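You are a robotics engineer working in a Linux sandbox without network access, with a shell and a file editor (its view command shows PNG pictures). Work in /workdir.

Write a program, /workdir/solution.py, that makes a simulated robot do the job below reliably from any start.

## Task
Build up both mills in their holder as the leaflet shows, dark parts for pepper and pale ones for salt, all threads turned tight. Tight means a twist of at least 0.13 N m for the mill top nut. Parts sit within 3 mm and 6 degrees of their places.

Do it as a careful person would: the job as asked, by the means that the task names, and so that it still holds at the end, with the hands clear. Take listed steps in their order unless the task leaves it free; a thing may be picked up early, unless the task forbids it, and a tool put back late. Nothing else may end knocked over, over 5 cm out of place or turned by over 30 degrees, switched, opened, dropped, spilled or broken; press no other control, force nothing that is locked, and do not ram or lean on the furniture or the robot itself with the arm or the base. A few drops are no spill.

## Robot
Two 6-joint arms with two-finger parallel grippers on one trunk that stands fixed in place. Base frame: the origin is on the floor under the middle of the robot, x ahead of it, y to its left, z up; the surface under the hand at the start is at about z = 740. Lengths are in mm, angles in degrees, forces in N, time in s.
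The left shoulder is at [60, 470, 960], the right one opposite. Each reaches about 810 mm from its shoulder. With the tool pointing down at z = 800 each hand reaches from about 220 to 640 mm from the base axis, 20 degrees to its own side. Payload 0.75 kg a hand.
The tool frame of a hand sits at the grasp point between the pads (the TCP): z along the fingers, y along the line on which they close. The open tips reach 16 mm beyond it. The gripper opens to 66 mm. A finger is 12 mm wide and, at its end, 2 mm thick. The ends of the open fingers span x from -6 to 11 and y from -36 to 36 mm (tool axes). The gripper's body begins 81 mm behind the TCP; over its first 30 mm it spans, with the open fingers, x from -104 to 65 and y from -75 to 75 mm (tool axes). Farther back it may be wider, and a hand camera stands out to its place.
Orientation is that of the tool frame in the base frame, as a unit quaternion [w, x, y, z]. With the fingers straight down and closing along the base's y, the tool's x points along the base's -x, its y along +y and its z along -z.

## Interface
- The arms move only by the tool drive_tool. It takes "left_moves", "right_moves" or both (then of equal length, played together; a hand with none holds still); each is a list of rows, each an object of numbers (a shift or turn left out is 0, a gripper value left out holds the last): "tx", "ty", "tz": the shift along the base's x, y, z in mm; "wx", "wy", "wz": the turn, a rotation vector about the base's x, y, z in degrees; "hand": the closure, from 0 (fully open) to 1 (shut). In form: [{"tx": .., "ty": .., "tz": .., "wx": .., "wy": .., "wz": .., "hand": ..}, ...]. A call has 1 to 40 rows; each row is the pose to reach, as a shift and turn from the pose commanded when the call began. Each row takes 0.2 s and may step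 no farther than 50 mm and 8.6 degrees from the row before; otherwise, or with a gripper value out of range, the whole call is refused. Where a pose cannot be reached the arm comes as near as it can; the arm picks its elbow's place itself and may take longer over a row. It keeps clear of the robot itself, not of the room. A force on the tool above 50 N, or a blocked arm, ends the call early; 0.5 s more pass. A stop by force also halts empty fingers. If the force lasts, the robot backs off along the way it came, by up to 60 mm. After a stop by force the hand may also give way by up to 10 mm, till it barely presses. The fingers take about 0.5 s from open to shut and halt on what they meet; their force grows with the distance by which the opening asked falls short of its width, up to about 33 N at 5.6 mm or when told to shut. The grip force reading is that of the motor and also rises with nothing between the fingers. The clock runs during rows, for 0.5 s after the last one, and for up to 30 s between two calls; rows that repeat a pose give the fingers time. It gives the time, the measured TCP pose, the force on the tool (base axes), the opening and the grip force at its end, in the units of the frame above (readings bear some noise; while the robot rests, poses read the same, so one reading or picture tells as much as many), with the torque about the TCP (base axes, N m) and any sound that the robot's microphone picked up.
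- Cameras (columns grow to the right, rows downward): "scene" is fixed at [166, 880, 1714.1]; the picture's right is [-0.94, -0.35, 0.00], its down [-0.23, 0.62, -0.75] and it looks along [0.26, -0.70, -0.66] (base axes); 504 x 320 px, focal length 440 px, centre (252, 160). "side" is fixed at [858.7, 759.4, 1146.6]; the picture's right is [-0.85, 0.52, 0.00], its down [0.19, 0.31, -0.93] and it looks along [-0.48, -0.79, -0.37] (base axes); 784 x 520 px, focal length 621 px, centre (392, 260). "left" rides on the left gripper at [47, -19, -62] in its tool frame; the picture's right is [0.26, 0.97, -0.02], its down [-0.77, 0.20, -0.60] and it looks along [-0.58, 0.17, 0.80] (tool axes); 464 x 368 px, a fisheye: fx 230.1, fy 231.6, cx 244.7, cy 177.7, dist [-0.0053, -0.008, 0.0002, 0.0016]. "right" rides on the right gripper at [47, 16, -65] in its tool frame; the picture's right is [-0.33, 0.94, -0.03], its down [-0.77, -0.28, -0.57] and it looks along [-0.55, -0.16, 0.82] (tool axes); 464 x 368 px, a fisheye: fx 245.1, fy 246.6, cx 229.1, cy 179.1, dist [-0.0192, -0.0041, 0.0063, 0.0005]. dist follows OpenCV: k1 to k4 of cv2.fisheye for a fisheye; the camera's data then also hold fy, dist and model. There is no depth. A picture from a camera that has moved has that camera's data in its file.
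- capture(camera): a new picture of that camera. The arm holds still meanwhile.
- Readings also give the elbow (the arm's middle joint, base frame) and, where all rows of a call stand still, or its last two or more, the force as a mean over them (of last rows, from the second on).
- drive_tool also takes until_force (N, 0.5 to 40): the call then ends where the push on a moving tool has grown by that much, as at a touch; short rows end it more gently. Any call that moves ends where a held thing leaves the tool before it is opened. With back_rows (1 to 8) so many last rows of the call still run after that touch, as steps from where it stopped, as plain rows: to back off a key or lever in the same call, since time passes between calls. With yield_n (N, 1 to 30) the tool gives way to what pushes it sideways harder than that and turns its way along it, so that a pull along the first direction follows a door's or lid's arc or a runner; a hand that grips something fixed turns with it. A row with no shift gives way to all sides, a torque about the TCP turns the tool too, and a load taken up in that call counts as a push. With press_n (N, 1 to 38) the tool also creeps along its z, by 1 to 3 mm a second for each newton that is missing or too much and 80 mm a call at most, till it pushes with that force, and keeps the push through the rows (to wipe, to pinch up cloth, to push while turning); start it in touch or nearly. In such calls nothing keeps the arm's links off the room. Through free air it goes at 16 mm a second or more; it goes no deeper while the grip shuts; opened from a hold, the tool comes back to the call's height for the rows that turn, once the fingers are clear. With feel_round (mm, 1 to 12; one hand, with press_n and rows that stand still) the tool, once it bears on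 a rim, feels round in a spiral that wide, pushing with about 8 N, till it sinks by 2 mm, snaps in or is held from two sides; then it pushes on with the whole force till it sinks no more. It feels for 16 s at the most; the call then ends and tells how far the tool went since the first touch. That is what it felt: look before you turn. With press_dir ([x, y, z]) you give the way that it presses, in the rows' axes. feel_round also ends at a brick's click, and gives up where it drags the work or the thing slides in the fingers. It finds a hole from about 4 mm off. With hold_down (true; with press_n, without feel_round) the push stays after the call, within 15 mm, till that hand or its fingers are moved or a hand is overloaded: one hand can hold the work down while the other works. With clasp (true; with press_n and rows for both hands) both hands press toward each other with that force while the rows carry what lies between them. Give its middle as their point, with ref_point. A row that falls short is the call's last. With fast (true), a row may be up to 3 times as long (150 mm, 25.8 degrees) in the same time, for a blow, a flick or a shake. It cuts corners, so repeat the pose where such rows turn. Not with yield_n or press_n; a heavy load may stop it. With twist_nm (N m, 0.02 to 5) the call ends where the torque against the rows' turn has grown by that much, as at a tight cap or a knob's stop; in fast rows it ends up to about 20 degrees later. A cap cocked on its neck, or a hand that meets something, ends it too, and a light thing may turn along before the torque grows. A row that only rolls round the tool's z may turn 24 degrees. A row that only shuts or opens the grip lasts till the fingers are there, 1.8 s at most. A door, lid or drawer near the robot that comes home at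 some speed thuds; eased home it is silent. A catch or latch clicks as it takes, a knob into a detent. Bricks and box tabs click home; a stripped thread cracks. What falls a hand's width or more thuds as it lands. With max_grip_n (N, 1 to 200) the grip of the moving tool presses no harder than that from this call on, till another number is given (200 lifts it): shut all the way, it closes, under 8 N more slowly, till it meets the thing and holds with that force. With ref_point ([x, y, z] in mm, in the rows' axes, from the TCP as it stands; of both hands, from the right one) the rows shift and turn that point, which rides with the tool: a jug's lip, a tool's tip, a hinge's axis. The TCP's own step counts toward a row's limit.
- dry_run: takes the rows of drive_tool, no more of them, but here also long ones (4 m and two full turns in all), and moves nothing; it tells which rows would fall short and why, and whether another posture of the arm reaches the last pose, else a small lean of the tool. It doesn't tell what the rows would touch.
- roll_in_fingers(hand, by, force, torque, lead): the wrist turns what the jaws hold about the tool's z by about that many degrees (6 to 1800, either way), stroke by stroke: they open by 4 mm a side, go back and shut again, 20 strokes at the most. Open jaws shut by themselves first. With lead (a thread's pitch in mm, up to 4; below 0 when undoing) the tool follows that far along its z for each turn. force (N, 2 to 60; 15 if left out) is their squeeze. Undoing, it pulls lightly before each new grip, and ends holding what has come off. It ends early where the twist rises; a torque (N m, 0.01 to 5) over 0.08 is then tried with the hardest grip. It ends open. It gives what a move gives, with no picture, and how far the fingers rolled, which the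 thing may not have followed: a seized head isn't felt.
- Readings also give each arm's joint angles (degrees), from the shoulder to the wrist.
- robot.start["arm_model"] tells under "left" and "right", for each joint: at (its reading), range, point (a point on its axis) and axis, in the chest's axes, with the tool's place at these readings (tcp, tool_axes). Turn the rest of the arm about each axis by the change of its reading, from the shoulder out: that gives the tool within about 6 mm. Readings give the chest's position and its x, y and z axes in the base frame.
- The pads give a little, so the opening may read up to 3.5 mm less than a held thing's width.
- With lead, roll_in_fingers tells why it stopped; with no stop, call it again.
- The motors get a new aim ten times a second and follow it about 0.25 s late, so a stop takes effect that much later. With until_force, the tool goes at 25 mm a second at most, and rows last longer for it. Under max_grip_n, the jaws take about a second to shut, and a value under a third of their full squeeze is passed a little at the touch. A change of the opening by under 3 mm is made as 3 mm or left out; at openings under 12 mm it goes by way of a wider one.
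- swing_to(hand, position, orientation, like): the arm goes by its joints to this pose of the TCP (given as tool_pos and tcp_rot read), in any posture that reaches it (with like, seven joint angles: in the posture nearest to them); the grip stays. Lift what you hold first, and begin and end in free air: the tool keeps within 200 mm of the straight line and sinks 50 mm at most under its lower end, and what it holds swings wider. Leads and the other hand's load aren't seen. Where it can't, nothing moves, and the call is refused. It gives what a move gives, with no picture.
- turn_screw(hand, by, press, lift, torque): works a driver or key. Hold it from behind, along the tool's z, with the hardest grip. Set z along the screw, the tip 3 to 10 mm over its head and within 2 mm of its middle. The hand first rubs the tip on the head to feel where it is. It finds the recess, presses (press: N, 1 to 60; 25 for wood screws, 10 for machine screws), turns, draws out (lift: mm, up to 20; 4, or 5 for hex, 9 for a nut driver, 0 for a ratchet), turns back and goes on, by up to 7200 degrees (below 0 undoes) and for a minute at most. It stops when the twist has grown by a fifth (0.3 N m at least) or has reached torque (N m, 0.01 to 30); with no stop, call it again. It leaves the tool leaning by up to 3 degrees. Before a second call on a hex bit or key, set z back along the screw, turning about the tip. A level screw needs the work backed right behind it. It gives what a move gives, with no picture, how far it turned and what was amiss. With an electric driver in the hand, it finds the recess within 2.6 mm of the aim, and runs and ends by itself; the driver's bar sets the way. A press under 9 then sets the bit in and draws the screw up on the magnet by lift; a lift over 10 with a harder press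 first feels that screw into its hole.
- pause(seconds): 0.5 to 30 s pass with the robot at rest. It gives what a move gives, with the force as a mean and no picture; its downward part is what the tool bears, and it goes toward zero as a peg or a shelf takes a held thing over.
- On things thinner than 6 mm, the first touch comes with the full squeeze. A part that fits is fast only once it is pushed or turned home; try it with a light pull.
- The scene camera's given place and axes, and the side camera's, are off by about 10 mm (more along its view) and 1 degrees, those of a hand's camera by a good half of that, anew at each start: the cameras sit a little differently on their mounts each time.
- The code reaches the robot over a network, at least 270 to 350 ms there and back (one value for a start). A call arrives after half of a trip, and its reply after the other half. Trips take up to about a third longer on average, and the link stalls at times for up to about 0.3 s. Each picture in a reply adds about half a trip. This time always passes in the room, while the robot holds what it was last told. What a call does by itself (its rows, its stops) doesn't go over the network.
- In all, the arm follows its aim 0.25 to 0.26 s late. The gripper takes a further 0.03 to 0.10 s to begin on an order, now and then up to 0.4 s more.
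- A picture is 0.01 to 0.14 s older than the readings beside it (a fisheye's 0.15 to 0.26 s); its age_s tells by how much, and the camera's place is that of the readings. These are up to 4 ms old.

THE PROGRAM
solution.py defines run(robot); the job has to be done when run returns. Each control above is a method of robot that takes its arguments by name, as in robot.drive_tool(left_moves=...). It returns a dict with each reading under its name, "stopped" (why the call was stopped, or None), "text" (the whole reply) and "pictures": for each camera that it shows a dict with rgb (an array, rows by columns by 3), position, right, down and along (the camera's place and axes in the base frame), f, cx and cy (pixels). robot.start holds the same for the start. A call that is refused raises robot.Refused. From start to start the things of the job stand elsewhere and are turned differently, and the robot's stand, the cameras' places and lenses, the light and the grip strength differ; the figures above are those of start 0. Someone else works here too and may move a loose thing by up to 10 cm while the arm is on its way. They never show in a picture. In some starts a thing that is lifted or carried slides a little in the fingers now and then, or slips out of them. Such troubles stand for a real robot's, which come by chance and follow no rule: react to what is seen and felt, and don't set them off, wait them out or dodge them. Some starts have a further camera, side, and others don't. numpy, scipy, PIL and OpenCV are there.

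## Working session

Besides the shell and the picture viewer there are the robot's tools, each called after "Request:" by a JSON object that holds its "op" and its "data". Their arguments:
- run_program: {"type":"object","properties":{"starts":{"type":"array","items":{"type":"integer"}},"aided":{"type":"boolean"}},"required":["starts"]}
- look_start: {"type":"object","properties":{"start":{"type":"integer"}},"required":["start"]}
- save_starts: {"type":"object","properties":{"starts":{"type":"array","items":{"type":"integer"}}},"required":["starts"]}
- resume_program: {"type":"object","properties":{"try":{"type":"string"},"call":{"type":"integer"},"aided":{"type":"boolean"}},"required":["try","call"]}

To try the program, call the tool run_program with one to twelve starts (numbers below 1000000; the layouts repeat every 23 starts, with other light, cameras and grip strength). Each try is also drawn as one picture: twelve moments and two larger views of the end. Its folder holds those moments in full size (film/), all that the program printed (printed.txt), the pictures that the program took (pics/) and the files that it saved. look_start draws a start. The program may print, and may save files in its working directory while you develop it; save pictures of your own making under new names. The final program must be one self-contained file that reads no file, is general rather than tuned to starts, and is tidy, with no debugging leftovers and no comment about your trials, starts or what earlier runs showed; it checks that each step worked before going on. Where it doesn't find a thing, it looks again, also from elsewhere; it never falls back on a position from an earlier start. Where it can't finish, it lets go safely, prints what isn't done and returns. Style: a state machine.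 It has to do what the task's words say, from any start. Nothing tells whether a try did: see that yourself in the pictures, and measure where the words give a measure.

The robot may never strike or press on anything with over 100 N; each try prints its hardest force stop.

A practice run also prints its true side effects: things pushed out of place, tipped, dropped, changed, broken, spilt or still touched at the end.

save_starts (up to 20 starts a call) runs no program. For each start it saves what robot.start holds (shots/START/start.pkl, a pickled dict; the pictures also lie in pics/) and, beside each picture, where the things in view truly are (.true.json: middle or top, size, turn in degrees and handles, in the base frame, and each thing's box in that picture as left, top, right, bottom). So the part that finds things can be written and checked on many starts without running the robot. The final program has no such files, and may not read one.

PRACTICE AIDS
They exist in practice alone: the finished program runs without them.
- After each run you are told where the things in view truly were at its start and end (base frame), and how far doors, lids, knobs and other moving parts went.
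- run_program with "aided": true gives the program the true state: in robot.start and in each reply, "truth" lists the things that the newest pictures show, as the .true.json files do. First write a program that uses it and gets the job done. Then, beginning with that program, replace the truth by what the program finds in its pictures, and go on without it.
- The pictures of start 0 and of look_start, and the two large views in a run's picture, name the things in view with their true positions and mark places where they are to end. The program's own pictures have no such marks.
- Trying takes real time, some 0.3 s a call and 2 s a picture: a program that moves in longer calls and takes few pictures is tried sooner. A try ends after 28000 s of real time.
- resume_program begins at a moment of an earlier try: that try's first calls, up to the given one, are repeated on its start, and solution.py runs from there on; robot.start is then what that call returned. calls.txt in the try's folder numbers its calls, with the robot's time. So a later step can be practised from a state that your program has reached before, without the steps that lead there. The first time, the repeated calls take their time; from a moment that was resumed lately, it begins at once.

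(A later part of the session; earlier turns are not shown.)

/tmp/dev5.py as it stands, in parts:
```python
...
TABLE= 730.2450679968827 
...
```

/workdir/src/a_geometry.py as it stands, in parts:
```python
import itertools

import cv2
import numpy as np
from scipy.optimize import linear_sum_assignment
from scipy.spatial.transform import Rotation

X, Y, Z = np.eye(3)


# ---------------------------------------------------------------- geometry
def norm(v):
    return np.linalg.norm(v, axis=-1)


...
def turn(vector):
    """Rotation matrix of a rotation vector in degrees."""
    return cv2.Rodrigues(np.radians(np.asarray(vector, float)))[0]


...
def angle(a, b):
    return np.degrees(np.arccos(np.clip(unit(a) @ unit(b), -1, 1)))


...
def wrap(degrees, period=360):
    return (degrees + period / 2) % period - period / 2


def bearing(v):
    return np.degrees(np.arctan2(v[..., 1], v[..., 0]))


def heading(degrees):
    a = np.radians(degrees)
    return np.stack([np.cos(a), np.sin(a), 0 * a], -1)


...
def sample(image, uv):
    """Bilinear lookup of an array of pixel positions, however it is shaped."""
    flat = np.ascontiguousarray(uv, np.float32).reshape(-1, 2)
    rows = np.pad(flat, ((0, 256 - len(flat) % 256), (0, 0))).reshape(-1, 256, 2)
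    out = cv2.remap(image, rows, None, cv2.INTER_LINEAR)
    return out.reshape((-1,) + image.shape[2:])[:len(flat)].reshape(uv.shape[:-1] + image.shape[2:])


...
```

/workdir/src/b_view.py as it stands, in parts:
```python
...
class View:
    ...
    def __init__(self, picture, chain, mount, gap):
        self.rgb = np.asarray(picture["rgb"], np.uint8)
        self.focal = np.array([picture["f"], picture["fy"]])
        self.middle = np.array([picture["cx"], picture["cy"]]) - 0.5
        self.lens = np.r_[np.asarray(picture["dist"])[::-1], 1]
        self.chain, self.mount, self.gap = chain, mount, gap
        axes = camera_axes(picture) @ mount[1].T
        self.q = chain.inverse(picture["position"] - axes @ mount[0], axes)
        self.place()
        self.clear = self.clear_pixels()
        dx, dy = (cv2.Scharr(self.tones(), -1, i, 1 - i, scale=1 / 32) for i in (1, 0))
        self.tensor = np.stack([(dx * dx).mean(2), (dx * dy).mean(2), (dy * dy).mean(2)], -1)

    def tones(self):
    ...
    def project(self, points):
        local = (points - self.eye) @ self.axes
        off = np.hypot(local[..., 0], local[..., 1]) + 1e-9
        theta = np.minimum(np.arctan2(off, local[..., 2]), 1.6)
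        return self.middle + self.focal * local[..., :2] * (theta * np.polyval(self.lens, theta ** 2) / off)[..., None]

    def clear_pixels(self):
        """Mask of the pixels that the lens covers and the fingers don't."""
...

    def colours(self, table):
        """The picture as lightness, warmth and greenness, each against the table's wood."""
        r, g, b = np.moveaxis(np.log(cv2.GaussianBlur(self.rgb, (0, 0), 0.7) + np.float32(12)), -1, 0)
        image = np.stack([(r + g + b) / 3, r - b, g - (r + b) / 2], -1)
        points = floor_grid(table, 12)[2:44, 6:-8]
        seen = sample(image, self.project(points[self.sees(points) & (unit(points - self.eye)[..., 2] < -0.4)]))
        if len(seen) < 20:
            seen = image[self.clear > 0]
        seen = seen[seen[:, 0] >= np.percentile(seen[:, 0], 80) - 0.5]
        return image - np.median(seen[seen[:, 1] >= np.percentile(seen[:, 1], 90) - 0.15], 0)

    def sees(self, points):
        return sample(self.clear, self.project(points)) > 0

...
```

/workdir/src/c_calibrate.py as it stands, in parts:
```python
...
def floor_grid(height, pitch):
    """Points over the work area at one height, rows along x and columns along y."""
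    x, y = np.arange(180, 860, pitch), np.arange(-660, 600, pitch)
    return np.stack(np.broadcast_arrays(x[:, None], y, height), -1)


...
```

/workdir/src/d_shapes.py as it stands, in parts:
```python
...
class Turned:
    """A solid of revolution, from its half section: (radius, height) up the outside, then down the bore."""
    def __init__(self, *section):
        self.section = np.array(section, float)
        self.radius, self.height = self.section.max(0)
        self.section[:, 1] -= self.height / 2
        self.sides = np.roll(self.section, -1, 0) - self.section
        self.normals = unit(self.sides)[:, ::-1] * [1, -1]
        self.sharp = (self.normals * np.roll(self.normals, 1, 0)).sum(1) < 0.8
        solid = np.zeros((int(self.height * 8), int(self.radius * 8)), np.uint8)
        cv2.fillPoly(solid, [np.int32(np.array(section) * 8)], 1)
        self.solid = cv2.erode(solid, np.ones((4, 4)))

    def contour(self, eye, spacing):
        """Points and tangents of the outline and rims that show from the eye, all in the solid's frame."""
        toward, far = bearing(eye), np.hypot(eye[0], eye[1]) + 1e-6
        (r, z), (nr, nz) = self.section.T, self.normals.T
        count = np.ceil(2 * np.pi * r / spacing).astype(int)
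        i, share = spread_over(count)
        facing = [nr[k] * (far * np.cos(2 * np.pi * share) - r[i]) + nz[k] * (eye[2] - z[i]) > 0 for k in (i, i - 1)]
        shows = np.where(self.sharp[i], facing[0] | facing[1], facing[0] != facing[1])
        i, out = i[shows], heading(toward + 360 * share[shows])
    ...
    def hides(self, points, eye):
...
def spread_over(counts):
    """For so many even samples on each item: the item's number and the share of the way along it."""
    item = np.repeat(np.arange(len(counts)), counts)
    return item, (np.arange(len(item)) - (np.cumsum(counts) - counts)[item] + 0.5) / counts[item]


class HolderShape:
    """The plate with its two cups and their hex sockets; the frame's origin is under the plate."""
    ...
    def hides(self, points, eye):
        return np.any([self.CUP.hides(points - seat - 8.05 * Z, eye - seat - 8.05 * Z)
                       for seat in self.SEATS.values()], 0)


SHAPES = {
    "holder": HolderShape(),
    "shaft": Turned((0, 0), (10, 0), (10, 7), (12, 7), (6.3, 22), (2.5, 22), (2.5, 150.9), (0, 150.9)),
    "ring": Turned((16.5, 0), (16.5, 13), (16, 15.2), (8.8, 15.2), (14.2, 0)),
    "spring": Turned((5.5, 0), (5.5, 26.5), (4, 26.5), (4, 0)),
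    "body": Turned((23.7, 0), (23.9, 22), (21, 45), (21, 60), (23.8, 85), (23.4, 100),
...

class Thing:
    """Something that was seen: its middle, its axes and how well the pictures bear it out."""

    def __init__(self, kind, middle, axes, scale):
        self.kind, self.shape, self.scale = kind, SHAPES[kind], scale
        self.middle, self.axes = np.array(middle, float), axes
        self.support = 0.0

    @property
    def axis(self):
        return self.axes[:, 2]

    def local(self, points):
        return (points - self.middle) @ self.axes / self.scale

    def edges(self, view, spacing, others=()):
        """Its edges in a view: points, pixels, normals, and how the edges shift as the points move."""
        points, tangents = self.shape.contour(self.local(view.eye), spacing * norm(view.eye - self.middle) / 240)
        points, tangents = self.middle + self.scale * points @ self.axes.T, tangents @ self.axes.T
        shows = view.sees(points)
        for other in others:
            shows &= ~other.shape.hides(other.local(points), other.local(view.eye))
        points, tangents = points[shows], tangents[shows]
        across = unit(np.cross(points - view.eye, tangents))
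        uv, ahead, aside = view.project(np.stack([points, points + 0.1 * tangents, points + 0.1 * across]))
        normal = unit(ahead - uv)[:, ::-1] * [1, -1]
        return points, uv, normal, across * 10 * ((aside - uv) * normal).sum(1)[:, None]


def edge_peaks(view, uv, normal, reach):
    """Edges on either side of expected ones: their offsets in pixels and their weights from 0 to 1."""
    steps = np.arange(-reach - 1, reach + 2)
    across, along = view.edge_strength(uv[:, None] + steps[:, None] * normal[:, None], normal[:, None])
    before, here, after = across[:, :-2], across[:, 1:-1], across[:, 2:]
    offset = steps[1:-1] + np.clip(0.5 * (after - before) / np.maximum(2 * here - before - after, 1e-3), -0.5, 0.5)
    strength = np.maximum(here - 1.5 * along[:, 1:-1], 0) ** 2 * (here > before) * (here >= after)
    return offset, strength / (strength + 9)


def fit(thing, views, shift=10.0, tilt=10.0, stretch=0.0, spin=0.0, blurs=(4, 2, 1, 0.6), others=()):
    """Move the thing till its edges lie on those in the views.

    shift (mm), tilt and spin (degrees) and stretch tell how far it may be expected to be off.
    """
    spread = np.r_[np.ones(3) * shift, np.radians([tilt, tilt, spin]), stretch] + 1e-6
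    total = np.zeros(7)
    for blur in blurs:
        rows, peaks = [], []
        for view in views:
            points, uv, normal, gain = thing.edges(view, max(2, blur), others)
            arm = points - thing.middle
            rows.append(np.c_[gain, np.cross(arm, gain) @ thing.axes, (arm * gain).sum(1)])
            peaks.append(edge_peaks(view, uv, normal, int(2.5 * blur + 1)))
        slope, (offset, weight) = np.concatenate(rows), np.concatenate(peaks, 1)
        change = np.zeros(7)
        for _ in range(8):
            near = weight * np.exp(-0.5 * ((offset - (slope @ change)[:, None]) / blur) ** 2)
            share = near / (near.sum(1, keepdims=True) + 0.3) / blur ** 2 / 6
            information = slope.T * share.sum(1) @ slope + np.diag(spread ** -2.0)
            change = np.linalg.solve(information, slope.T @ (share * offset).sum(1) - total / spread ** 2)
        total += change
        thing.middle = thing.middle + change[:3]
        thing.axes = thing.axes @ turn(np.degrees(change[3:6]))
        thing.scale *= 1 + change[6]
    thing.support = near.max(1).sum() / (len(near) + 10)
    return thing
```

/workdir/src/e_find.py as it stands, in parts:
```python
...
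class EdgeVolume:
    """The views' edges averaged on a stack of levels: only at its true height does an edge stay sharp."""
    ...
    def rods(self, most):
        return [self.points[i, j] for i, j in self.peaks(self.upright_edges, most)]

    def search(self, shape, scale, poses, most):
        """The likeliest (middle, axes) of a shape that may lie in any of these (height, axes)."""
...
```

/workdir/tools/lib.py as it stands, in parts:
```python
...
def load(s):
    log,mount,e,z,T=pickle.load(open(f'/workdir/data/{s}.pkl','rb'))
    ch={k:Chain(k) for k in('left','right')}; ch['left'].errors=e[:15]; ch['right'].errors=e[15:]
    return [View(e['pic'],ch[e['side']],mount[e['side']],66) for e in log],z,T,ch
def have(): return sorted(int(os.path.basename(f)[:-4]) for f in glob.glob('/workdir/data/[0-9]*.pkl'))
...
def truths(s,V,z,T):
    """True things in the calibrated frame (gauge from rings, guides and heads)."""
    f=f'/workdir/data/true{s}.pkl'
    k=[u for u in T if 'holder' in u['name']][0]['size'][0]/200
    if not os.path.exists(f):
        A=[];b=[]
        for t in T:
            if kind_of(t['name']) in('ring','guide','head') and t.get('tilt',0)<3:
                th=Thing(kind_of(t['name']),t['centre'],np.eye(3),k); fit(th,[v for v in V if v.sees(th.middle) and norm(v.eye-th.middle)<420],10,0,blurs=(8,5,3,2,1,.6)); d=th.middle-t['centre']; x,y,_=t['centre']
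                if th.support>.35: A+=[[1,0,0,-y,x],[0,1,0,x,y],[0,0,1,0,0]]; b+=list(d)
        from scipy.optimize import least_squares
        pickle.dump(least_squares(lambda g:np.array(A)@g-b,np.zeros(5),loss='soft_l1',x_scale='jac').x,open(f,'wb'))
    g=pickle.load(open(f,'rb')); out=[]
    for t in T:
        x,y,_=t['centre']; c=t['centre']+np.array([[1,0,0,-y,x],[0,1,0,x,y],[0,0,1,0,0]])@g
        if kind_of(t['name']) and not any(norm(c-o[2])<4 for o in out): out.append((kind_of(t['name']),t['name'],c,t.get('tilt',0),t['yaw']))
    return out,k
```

```bash
cd /workdir; python - <<'EOF'
s=open('/workdir/src/d_shapes.py').read()
s=s.replace('''        self.solid = cv2.erode(solid, np.ones((4, 4)))
''','''        self.solid = cv2.erode(solid, np.ones((4, 4)))
        i, share = spread_over(np.ceil(norm(self.sides) / 3).astype(int) * (self.normals[:, 0] > -0.1))
        at = self.section[i] + share[:, None] * self.sides[i]
        i, share = spread_over(np.ceil(at[:, 0] * 1.5).astype(int))
        self.skin = heading(360 * share) * at[i, :1] + Z * at[i, 1:]

    def depth(self, axis):
        """How far it reaches below its middle when its axis points this way."""
        return (self.section @ [norm(axis[:2]), -axis[2]]).max()
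''').replace('''    def edges(self, view, spacing''','''    def world(self, points):
        return self.middle + self.scale * points @ self.axes.T

    def colour(self, views):
        """The median colour of its skin in the views, against the table's wood; of a shaft, that of its cone."""
        skin = self.shape.skin
        if self.kind == "shaft":
            skin = skin[(abs(skin[:, 2] + 57) < 4) & (norm(skin[:, :2]) > 4)]
        seen = [np.zeros((1, 3))]
        for view in views:
            points = self.world(skin[~self.shape.hides(skin, self.local(view.eye))])
            seen.append(view.colours(view.project(points[view.sees(points)])))
        return np.median(np.concatenate(seen), 0)

    def edges(self, view, spacing''').replace("self.middle + self.scale * points @ self.axes.T, tangents","self.world(points), tangents")
s=s.replace('''    thing.support = near.max(1).sum() / (len(near) + 10)
''','''    thing.support = near.max(1).sum() / (len(near) + 10)
    thing.margin = (near.sum() - weight.mean(1).sum() * 2.5 * blur) / (len(near) + 10)
''').replace("int(2.5 * blur + 1)","max(5, int(2.5 * blur + 1))")
open('/workdir/src/d_shapes.py','w').write(s)
s=open('/workdir/src/b_view.py').read()
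a=s.index('    def colours'); b=s.index('    def sees')
s=s[:a]+'''    def colours(self, uv):
        """Lightness, warmth and greenness at these pixels, each against the table's wood."""
        r, g, b = np.moveaxis(np.log(sample(cv2.blur(self.rgb, (2, 2)), uv + 0.5) + np.float32(12)), -1, 0)
        return np.stack([(r + g + b) / 3, r - b, g - (r + b) / 2], -1) - self.wood

    def wood_colour(self):
        points = floor_grid(TABLE, 10)[2:52, 6:-8]
        points = points[self.sees(points)]
        if len(points) < 20:
            return np.array([5.2, 0.4, 0])
        seen = self.colours(self.project(points))
        seen = seen[seen[:, 0] >= np.percentile(seen[:, 0], 80) - 0.4]
        return np.median(seen[seen[:, 1] >= np.percentile(seen[:, 1], 90) - 0.15], 0)

'''+s[b:]
s=s.replace('''        self.clear = self.clear_pixels()
''','''        self.clear = self.clear_pixels()
        self.wood = np.zeros(3)
        self.wood = self.wood_colour()
''')
open('/workdir/src/b_view.py','w').write(s)
s=open('/workdir/src/a_geometry.py').read()
s=s.replace("X, Y, Z = np.eye(3)\n","X, Y, Z = np.eye(3)\nTABLE = 740.0  # nominal height; the true one is measured\n")
open('/workdir/src/a_geometry.py','w').write(s)
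EOF
cat >> src/e_find.py <<'EOF'


def nearest_views(views, point, most=8):
    return sorted((view for view in views if view.sees(point) and norm(view.eye - point) < 480),
                  key=lambda view: norm(view.eye - point))[:most]
EOF
cat > /tmp/z.py <<'EOF'
import sys; sys.path.insert(0,'/workdir/tools')
from lib import *
for s in map(int,sys.argv[1:]):
    V,z,T,ch=load(s); TT,k=truths(s,V,z,T); t0=time.time()
    E=EdgeVolume(V,z); R=[]
    B={kk:E.search(SHAPES[kk],k,[(SHAPES[kk].height*k/2+b,np.eye(3)) for b in(0,4,8)],n) for kk,n in dict(ring=10,guide=10,nut=25,spring=30,head=8,body=6).items()}
    B['shaft']=[(p+Z*(8+75.5*k),np.eye(3)) for p in E.rods(14)]
    for kk in B:
        for m,A in B[kk]:
            th=Thing(kk,m,A,k); vs=nearest_views(V,m)
            if len(vs)<2: continue
            fit(th,vs,4,12 if kk in('ring','guide','head') else 2,blurs=(3,2,1.4,1,.6))
            t=min(TT,key=lambda t:norm((t[2]-th.middle)[:2])-(80 if t[0]=='holder' else 0)); d=norm((t[2]-th.middle)[:2])
            R.append((s,kk,t[0]==kk and d<7,t[1] if d<(110 if t[0]=='holder' else 25) else '-',th.support,th.margin,th.colour(vs),th.middle-t[2],th.middle-Z*(z+k*th.shape.depth(th.axis)),angle(th.axis,Z),t[3],len(vs)))
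    pickle.dump(R,open(f'/tmp/R{s}.pkl','wb')); del E
EOF
cat > /tmp/y.py <<'EOF'
import sys; sys.path.insert(0,'/workdir/tools')
from lib import *
R=[r for s in have() for r in pickle.load(open(f'/tmp/R{s}.pkl','rb'))]
for kk in SHAPES:
    if kk=='holder': continue
    for n in sorted({r[3] for r in R if r[1]==kk and r[2]}):
        t=[r for r in R if r[1]==kk and r[2] and r[3]==n]; c=np.array([r[6] for r in t])
        print(n,len(t),'sup',np.percentile([r[4] for r in t],[0,50]),'mar',np.percentile([r[5] for r in t],[0,10,50]),'col',c.min(0),c.max(0),'err',np.mean([r[7] for r in t],0)[2].round(1),np.abs([r[7] for r in t]).max(0).round(1),'tilt',max(abs(r[9]-r[10]) for r in t).round())
    f=sorted([r for r in R if r[1]==kk and not r[2] and r[3]!='-'],key=lambda r:-r[5])[:2]; print('     other',[(r[3],round(float(r[5]),2)) for r in f])
    f=sorted([r for r in R if r[1]==kk and r[3]=='-'],key=lambda r:-r[5])[:3]; print('     free',*[f'{r[0]} {r[4]:.2f} {r[5]:.2f} {r[8].round()} n{r[11]};' for r in f])
EOF
export OMP_NUM_THREADS=1 OPENBLAS_NUM_THREADS=1; time (echo 0 1 2 3 5 7 8 10 13 16 17 19 | xargs -P2 -n6 python /tmp/z.py); python /tmp/y.py
```

```text
pepper grinder shaft 12 sup [0.37 0.44] mar [0.2  0.23 0.26] col [-1.02 -0.81 -0.14] [-0.48 -0.39  0.04] err 4.7 [1.1 1.1 8.8] tilt 1.0
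salt grinder shaft 13 sup [0.38 0.46] mar [0.19 0.21 0.26] col [-0.11 -0.82 -0.22] [ 0.14 -0.29  0.07] err -0.4 [0.8 0.9 1. ] tilt 0.0
     other [('salt mill body', 0.09), ('salt mill body', 0.08)]
     free 16 0.40 0.25 [ 748. -489.    8.] n4; 19 0.38 0.23 [ 812. -346.    9.] n4; 2 0.34 0.20 [ 737. -413.   10.] n7;
pepper grinder ring 12 sup [0.46 0.62] mar [0.29 0.37 0.43] col [-0.79 -0.73 -0.17] [-0.17 -0.23  0.04] err 0.1 [0.5 0.3 2. ] tilt 2.0
salt grinder ring 12 sup [0.43 0.48] mar [0.27 0.28 0.31] col [ 0.07 -0.78 -0.23] [ 0.37 -0.32  0.03] err -0.2 [0.8 0.4 1.8] tilt 6.0
     other [('shaft guide', 0.27), ('shaft guide', 0.26)]
     free 16 0.35 0.13 [636. 104.  -1.] n8; 5 0.22 0.12 [ 713. -256.    2.] n8; 13 0.27 0.10 [ 788. -173.    4.] n5;
mill spring 24 sup [0.19 0.28] mar [0.09 0.11 0.16] col [-0.53 -0.91 -0.21] [ 0.1  -0.19  0.06] err 0.3 [2.3 2.2 2. ] tilt 2.0
     other [('mill holder', 0.21), ('mill holder', 0.17)]
     free 10 0.23 0.17 [ 665. -514.   10.] n6; 13 0.24 0.17 [ 810. -593.   -1.] n2; 17 0.21 0.14 [ 781. -538.    4.] n3;
pepper mill body 12 sup [0.51 0.58] mar [0.31 0.32 0.38] col [-0.88 -0.53 -0.2 ] [-0.55  0.01  0.03] err 0.3 [0.7 0.7 2.1] tilt 1.0
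salt mill body 8 sup [0.47 0.5 ] mar [0.28 0.28 0.3 ] col [-0.07 -0.48 -0.12] [ 0.29 -0.27  0.05] err -0.1 [1.  0.6 0.9] tilt 1.0
     other [('pepper mill head', 0.09), ('pepper mill head', 0.08)]
     free 17 0.11 0.04 [ 728. -184.    4.] n8; 16 0.11 0.03 [ 723. -178.    7.] n8; 1 0.09 0.03 [405. -18.   8.] n8;
shaft guide 24 sup [0.29 0.48] mar [0.16 0.28 0.33] col [-0.93 -0.01 -0.06] [0.02 0.8  0.4 ] err -0.2 [0.8 0.7 1.9] tilt 5.0
     other [('salt grinder ring', 0.31), ('salt grinder ring', 0.3)]
     free 7 0.31 0.13 [613. 168.   1.] n8; 16 0.27 0.09 [639. 106.   1.] n8; 19 0.19 0.07 [ 789. -203.    1.] n6;
pepper mill head 12 sup [0.47 0.68] mar [0.35 0.44 0.53] col [-0.95 -0.45 -0.15] [-0.51  0.09  0.02] err 0.5 [1.  0.6 1.9] tilt 1.0
salt mill head 12 sup [0.48 0.56] mar [0.35 0.37 0.43] col [-0.25 -0.84 -0.21] [ 0.31 -0.33  0.05] err 0.3 [0.5 0.5 1.5] tilt 2.0
     other [('pepper mill body', 0.24), ('pepper mill body', 0.21)]
     free 19 0.27 0.14 [ 775. -113.    1.] n6; 13 0.27 0.13 [ 778. -174.    8.] n4; 1 0.26 0.12 [ 737. -129.    2.] n6;
mill top nut 24 sup [0.23 0.44] mar [0.13 0.23 0.31] col [-0.37 -0.78 -0.19] [ 0.12 -0.1   0.06] err -0.4 [0.8 1.2 5.8] tilt 83.0
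     other [('mill holder', 0.33), ('mill holder', 0.32)]
     free 16 0.41 0.19 [639. 104.   7.] n8; 3 0.28 0.19 [ 809. -236.    8.] n2; 7 0.37 0.17 [609. 168.   9.] n8;
real	1m1.686s
user	1m57.538s
sys	0m4.046s
```

```bash
cd /workdir; python - <<'EOF'
s=open('/workdir/src/d_shapes.py').read()
s=s.replace('''        self.support = 0.0
''','''        self.shade, self.margin = None, 0.0
        self.buried = 13 if kind == "shaft" else -np.inf
''').replace('''        shows = view.sees(points)
''','''        shows = view.sees(points) & (self.local(points)[:, 2] > self.buried - self.shape.height / 2)
''').replace('''    def local(self, points):''','''    @property
    def tilt(self):
        return angle(self.axis, Z)

    @property
    def floor(self):
        return self.middle[2] - self.scale * self.shape.depth(self.axis)

    def at(self, height):
        """The point of its axis that lies so far over its base."""
        return self.world((height - self.shape.height / 2) * Z)

    def distance(self, points):
        """How far points are from its outside; below zero within."""
        local = self.local(points)
        if self.kind == "holder":
            parts = [outside(abs(local - 6 * Z) - [100, 47.6, 6.5])]
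            drums = [(local - seat, 30.2, 16.1) for seat in self.shape.SEATS.values()]
        else:
            parts, local = [], local + self.shape.height / 2 * Z
            drums = [(local, *drum) for drum in DRUMS.get(self.kind, [(self.shape.radius, self.shape.height)])]
        parts += [outside(np.stack([norm(p[..., :2]) - r, abs(p[..., 2] - h / 2) - h / 2], -1)) for p, r, h in drums]
        return self.scale * np.min(parts, 0)

    def moved(self, point, axes):
        """A copy, taken from the frame with this pose into the frame around it."""
        other = copy.copy(self)
        other.middle, other.axes = point + axes @ self.middle, axes @ self.axes
        return other

    def local(self, points):''').replace('''class Thing:''','''DRUMS = {"shaft": [(12, 22), (2.5, 150.9)], "guide": [(17.8, 4.7), (8.2, 16.2)]}


def outside(excess):
    """Distance from a box, given how far a point lies beyond each pair of its faces."""
    return norm(np.maximum(excess, 0)) + np.minimum(excess.max(-1), 0)


class Thing:''').replace('''}


DRUMS''','''    "post": Turned((0, 0), (6, 0), (6, 230), (0, 230)),
}
DRUMS''').replace('''    thing.support = near.max(1).sum() / (len(near) + 10)
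''','').replace("def edges(self, view, spacing","def edges(self, view, spacing")
open('/workdir/src/d_shapes.py','w').write(s)
s=open('/workdir/src/a_geometry.py').read()
s=s.replace("import itertools\n","import copy\nimport itertools\n").replace("from scipy.optimize import linear_sum_assignment\n","")
open('/workdir/src/a_geometry.py','w').write(s)
EOF
sed -i 's/th.support>.35/th.margin>.22/' tools/lib.py
cat >> src/e_find.py <<'EOF'


def find_holder(volume, views):
    """The holder, from a pair of its cups; its size gives the size of all parts."""
    cups = [middle for middle, _ in volume.search(HolderShape.CUP, 1.01, [(20.7, np.eye(3))], 5)]
    found = []
    for pepper, salt in itertools.permutations(cups, 2):
        scale, axes = norm(salt - pepper) / 105, turn(bearing(salt - pepper) * Z)
        holder = Thing("holder", (pepper + salt) / 2 - axes @ [0, 5.5, 20.7], axes, scale)
        near = nearest_views(views, holder.middle, 14)
        if 0.9 < scale < 1.12 and near:
            found.append(fit(holder, near, 3, 0, stretch=0.02, spin=2))
    return max((holder for holder in found if holder.margin > 0.15), key=lambda holder: holder.margin, default=None)


# The edge margin that a well seen part of each kind has.
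TYPICAL = {"shaft": 0.28, "ring": 0.33, "spring": 0.22, "body": 0.24, "guide": 0.3, "head": 0.42, "nut": 0.36}


def judge(thing, views, table):
    """How sure a fitted part is, about 1 at best; it also gets its shade."""
    light, warm, green = thing.colour(views)
    if thing.kind in SHADED:
        thing.shade = "salt" if light > {"ring": -0.06, "head": -0.38}.get(thing.kind, -0.3) else "pepper"
    sure = thing.margin / TYPICAL[thing.kind] * min(1, 0.4 + 0.15 * len(views))
    if (warm + green > -0.04) != (thing.kind == "guide") and thing.kind not in ("body", "head"):
        sure *= 0.4
    if thing.kind == "shaft":
        longer = thing.moved(45 * thing.axis, np.eye(3))
        longer.buried = 112
        sure -= 2 * max(0, fit(longer, views, 0, 0, blurs=(0.6,)).margin)
    afloat = max(0, abs(thing.floor - table - 4) - (12 if thing.tilt > 40 else 6.5))
    return sure - 0.1 * afloat - 0.004 * max(0, thing.middle[0] - 720) - 0.1 * (thing.tilt > 40)


def candidates(volume, views, kind, scale, fallen):
    """Fitted guesses at parts of one kind, standing or else lying any way."""
    shape = SHAPES[kind]
    ways = [np.eye(3)]
    if fallen:
        tilts = {"shaft": [94], "body": [72, 90, 108], "guide": [20, 128], "head": [20, 90, 165]}.get(kind, [20, 90])
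        ways = [turn(tilt * heading(a)) for tilt in tilts for a in np.arange(0, 360, min(30, 500 / shape.height))]
        ways.append(turn(180 * X))
    if kind == "shaft" and not fallen:
        guesses = [(foot + (base + 75.5) * scale * Z, ways[0]) for foot in volume.rods(12) for base in (0, 7.7)]
    else:
        poses = [(scale * shape.depth(axes[:, 2]) + base, axes) for axes in ways for base in (0, 4, 8)]
        guesses = volume.search(shape, scale, poses, 25 if shape.radius < 12 else 12)
    if fallen:
        guesses += [(middle, axes @ turn(180 * X)) for middle, axes in guesses]
    for middle, axes in guesses:
        near = nearest_views(views, middle)
        if len(near) > 1:
            tilt = 12 if fallen or kind in ("ring", "guide", "head") else 3
            thing = fit(Thing(kind, middle, axes, scale), near, 4, tilt, blurs=(3, 2, 1.4, 1, 0.6))
            yield judge(thing, near, volume.table), thing


def overlap(a, b):
    return min(a.distance(b.world(b.shape.skin)).min(), a.distance(b.middle)) < -4


def find_parts(volume, views, wanted, known):
    """The parts (kind, shade) that are wanted, as far as they are seen beside the known things."""
    pool, doubtful = [], wanted
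    for fallen in (False, True):
        for kind in {kind for kind, _ in doubtful}:
            pool += candidates(volume, views, kind, known[0].scale, fallen)
        found, missing, doubtful = [], list(wanted), list(wanted)
        for sure, thing in sorted(pool, key=lambda entry: -entry[0]):
            name = thing.kind, thing.shade
            if sure > 0.3 and name in missing and not any(overlap(other, thing) for other in known + found):
                thing.sure = sure
                found.append(thing)
                missing.remove(name)
                if sure > 0.6:
                    doubtful.remove(name)
    return found
EOF
cat >> src/a_geometry.py <<'EOF'
EOF
python - <<'EOF'
s=open('/workdir/src/a_geometry.py').read()
s=s.replace("TABLE = 740.0",'''STEPS = ("shaft", "ring", "spring", "body", "guide", "head", "nut")
SHADED = ("shaft", "ring", "body", "head")
MILLS = ("pepper", "salt")
TABLE = 740.0''')
open('/workdir/src/a_geometry.py','w').write(s)
EOF
cat > tools/t_find.py <<'EOF'
from lib import *
for s in map(int,sys.argv[1:]):
    V,z,T,ch=load(s); TT,k=truths(s,V,z,T); t0=time.time()
    E=EdgeVolume(V,z); H=find_holder(E,V); h=[t for t in TT if t[0]=='holder'][0]
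    F=find_parts(E,V,[(kk,m if kk in SHADED else None) for kk in STEPS for m in MILLS],[H]); o=[]
    for th in F:
        t=min(TT,key=lambda t:norm(t[2]-th.middle)); d=th.middle-t[2]
        if t[0]!=th.kind or norm(d)>2.5 or (th.shade and th.shade not in t[1]) or abs(th.tilt-t[3])>6 or th.sure<.45 or t[3]>40: o.append(f'\n      {th.kind} {th.shade} {th.sure:.2f} {d.round(1)} tilt {th.tilt:.0f}/{t[3]} axis {bearing(th.axis):.0f} {t[1]} {t[4]}')
    print(s,len(F),'H',(H.world(14.3*Z)-h[2]).round(1),round(wrap(bearing(H.axes[:,0])-h[4]),1),round(H.scale-k,3),round(H.margin,2),'t',round(time.time()-t0),*o); del E
    pickle.dump([(t.kind,t.middle,t.axes,t.scale,t.shade) for t in [H]+F],open(f'/workdir/data/found{s}.pkl','wb'))
EOF
cd tools; export OMP_NUM_THREADS=1 OPENBLAS_NUM_THREADS=1; echo 0 1 2 3 5 7 8 10 13 16 17 19 | xargs -P2 -n6 python t_find.py
```

```text
0 14 H [0.2 0.9 0.7] -0.2 -0.001 0.31 t 11 
      spring None 0.70 [-52.5  52.2   9.5] tilt 2/0 axis 56 mill holder 165.0
1 14 H [-0.1  0.1  0.7] -0.0 0.001 0.39 t 11
2 14 H [0.7 0.5 1.4] -0.4 -0.006 0.32 t 11
3 14 H [ 0.3 -1.1  0.6] -0.7 0.002 0.32 t 11
5 14 H [-0.7 -0.7  0.3] -0.5 0.003 0.34 t 11
7 14 H [ 0.1 -0.6  1.2] -0.4 -0.004 0.35 t 25 
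      body salt 1.51 [-0.   0.6  0. ] tilt 90/90 axis 138 salt mill body 49.0
8 14 H [ 0.3 -0.7  1.7] -0.6 -0.005 0.27 t 32 
      body salt 1.42 [-0.6  0.  -0.7] tilt 90/90 axis -14 salt mill body -104.0 
      spring None 0.89 [-44.8 -17.4 -16.4] tilt 93/90 axis 164 salt mill body -104.0 
      spring None 0.86 [ 25.7 -29.2 -16. ] tilt 103/11 axis -95 pepper mill head 74.0 
      nut None 0.39 [ 3.2  0.2 -3.6] tilt 20/83 axis 177 mill top nut -17.0
10 14 H [-0.7  0.2  0.2] 0.1 0.006 0.24 t 29 
      body salt 1.81 [-0.5 -0.5  0.4] tilt 90/90 axis -81 salt mill body -171.0 
      spring None 0.77 [160.8  -3.3   0.8] tilt 94/0 axis 92 mill holder -61.0 
      spring None 0.77 [121.4 -21.6 -63.9] tilt 83/0 axis 95 pepper grinder shaft -56.0
13 14 H [-0.8  1.2 -0.4] -0.8 0.006 0.28 t 30 
      body salt 1.46 [ 0.  -0.9 -3.3] tilt 71/71 axis -4 salt mill body 86.0 
      shaft pepper 1.06 [-1.2  0.   2.2] tilt 0/0 axis 84 pepper grinder shaft -160.0 
      spring None 0.88 [-63.1 -48.   -7.3] tilt 93/0 axis -82 shaft guide 113.0 
      spring None 0.85 [132.4 -70.5 -73.8] tilt 93/0 axis -86 pepper grinder shaft -160.0 
      ring salt 0.59 [ 0.8 -0.4 -1.9] tilt 6/0 axis -140 salt grinder ring 170.0
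16 14 H [-0.  0.  2.] -0.3 0.001 0.33 t 23 
      shaft pepper 1.04 [160.5 -94.7  27.1] tilt 2/0 axis -153 salt mill body -38.0 
      spring None 0.82 [  82.  -130.5  -69.8] tilt 95/0 axis -96 pepper grinder shaft 139.0 
      shaft salt 0.51 [103.3 117.6 -67.3] tilt 91/0 axis -96 salt grinder shaft 47.0
17 14 H [-0.2  0.1  1. ] 0.1 -0.005 0.3 t 16 
      spring None 0.91 [-48.6 -20.3 -14.3] tilt 92/0 axis -112 shaft guide 99.0 
      nut None 0.42 [-0.2 -0.4 -5.8] tilt 1/0 axis -121 mill top nut -93.0
19 14 H [-0.2  0.5 -0.2] -0.1 0.002 0.32 t 14 
      guide None 1.13 [ -0.1  -0.1 -10.6] tilt 180/0 axis -100 shaft guide 163.0 
      spring None 0.94 [ 114.1 -141.9  -71.4] tilt 87/0 axis 88 salt grinder shaft 70.0
```

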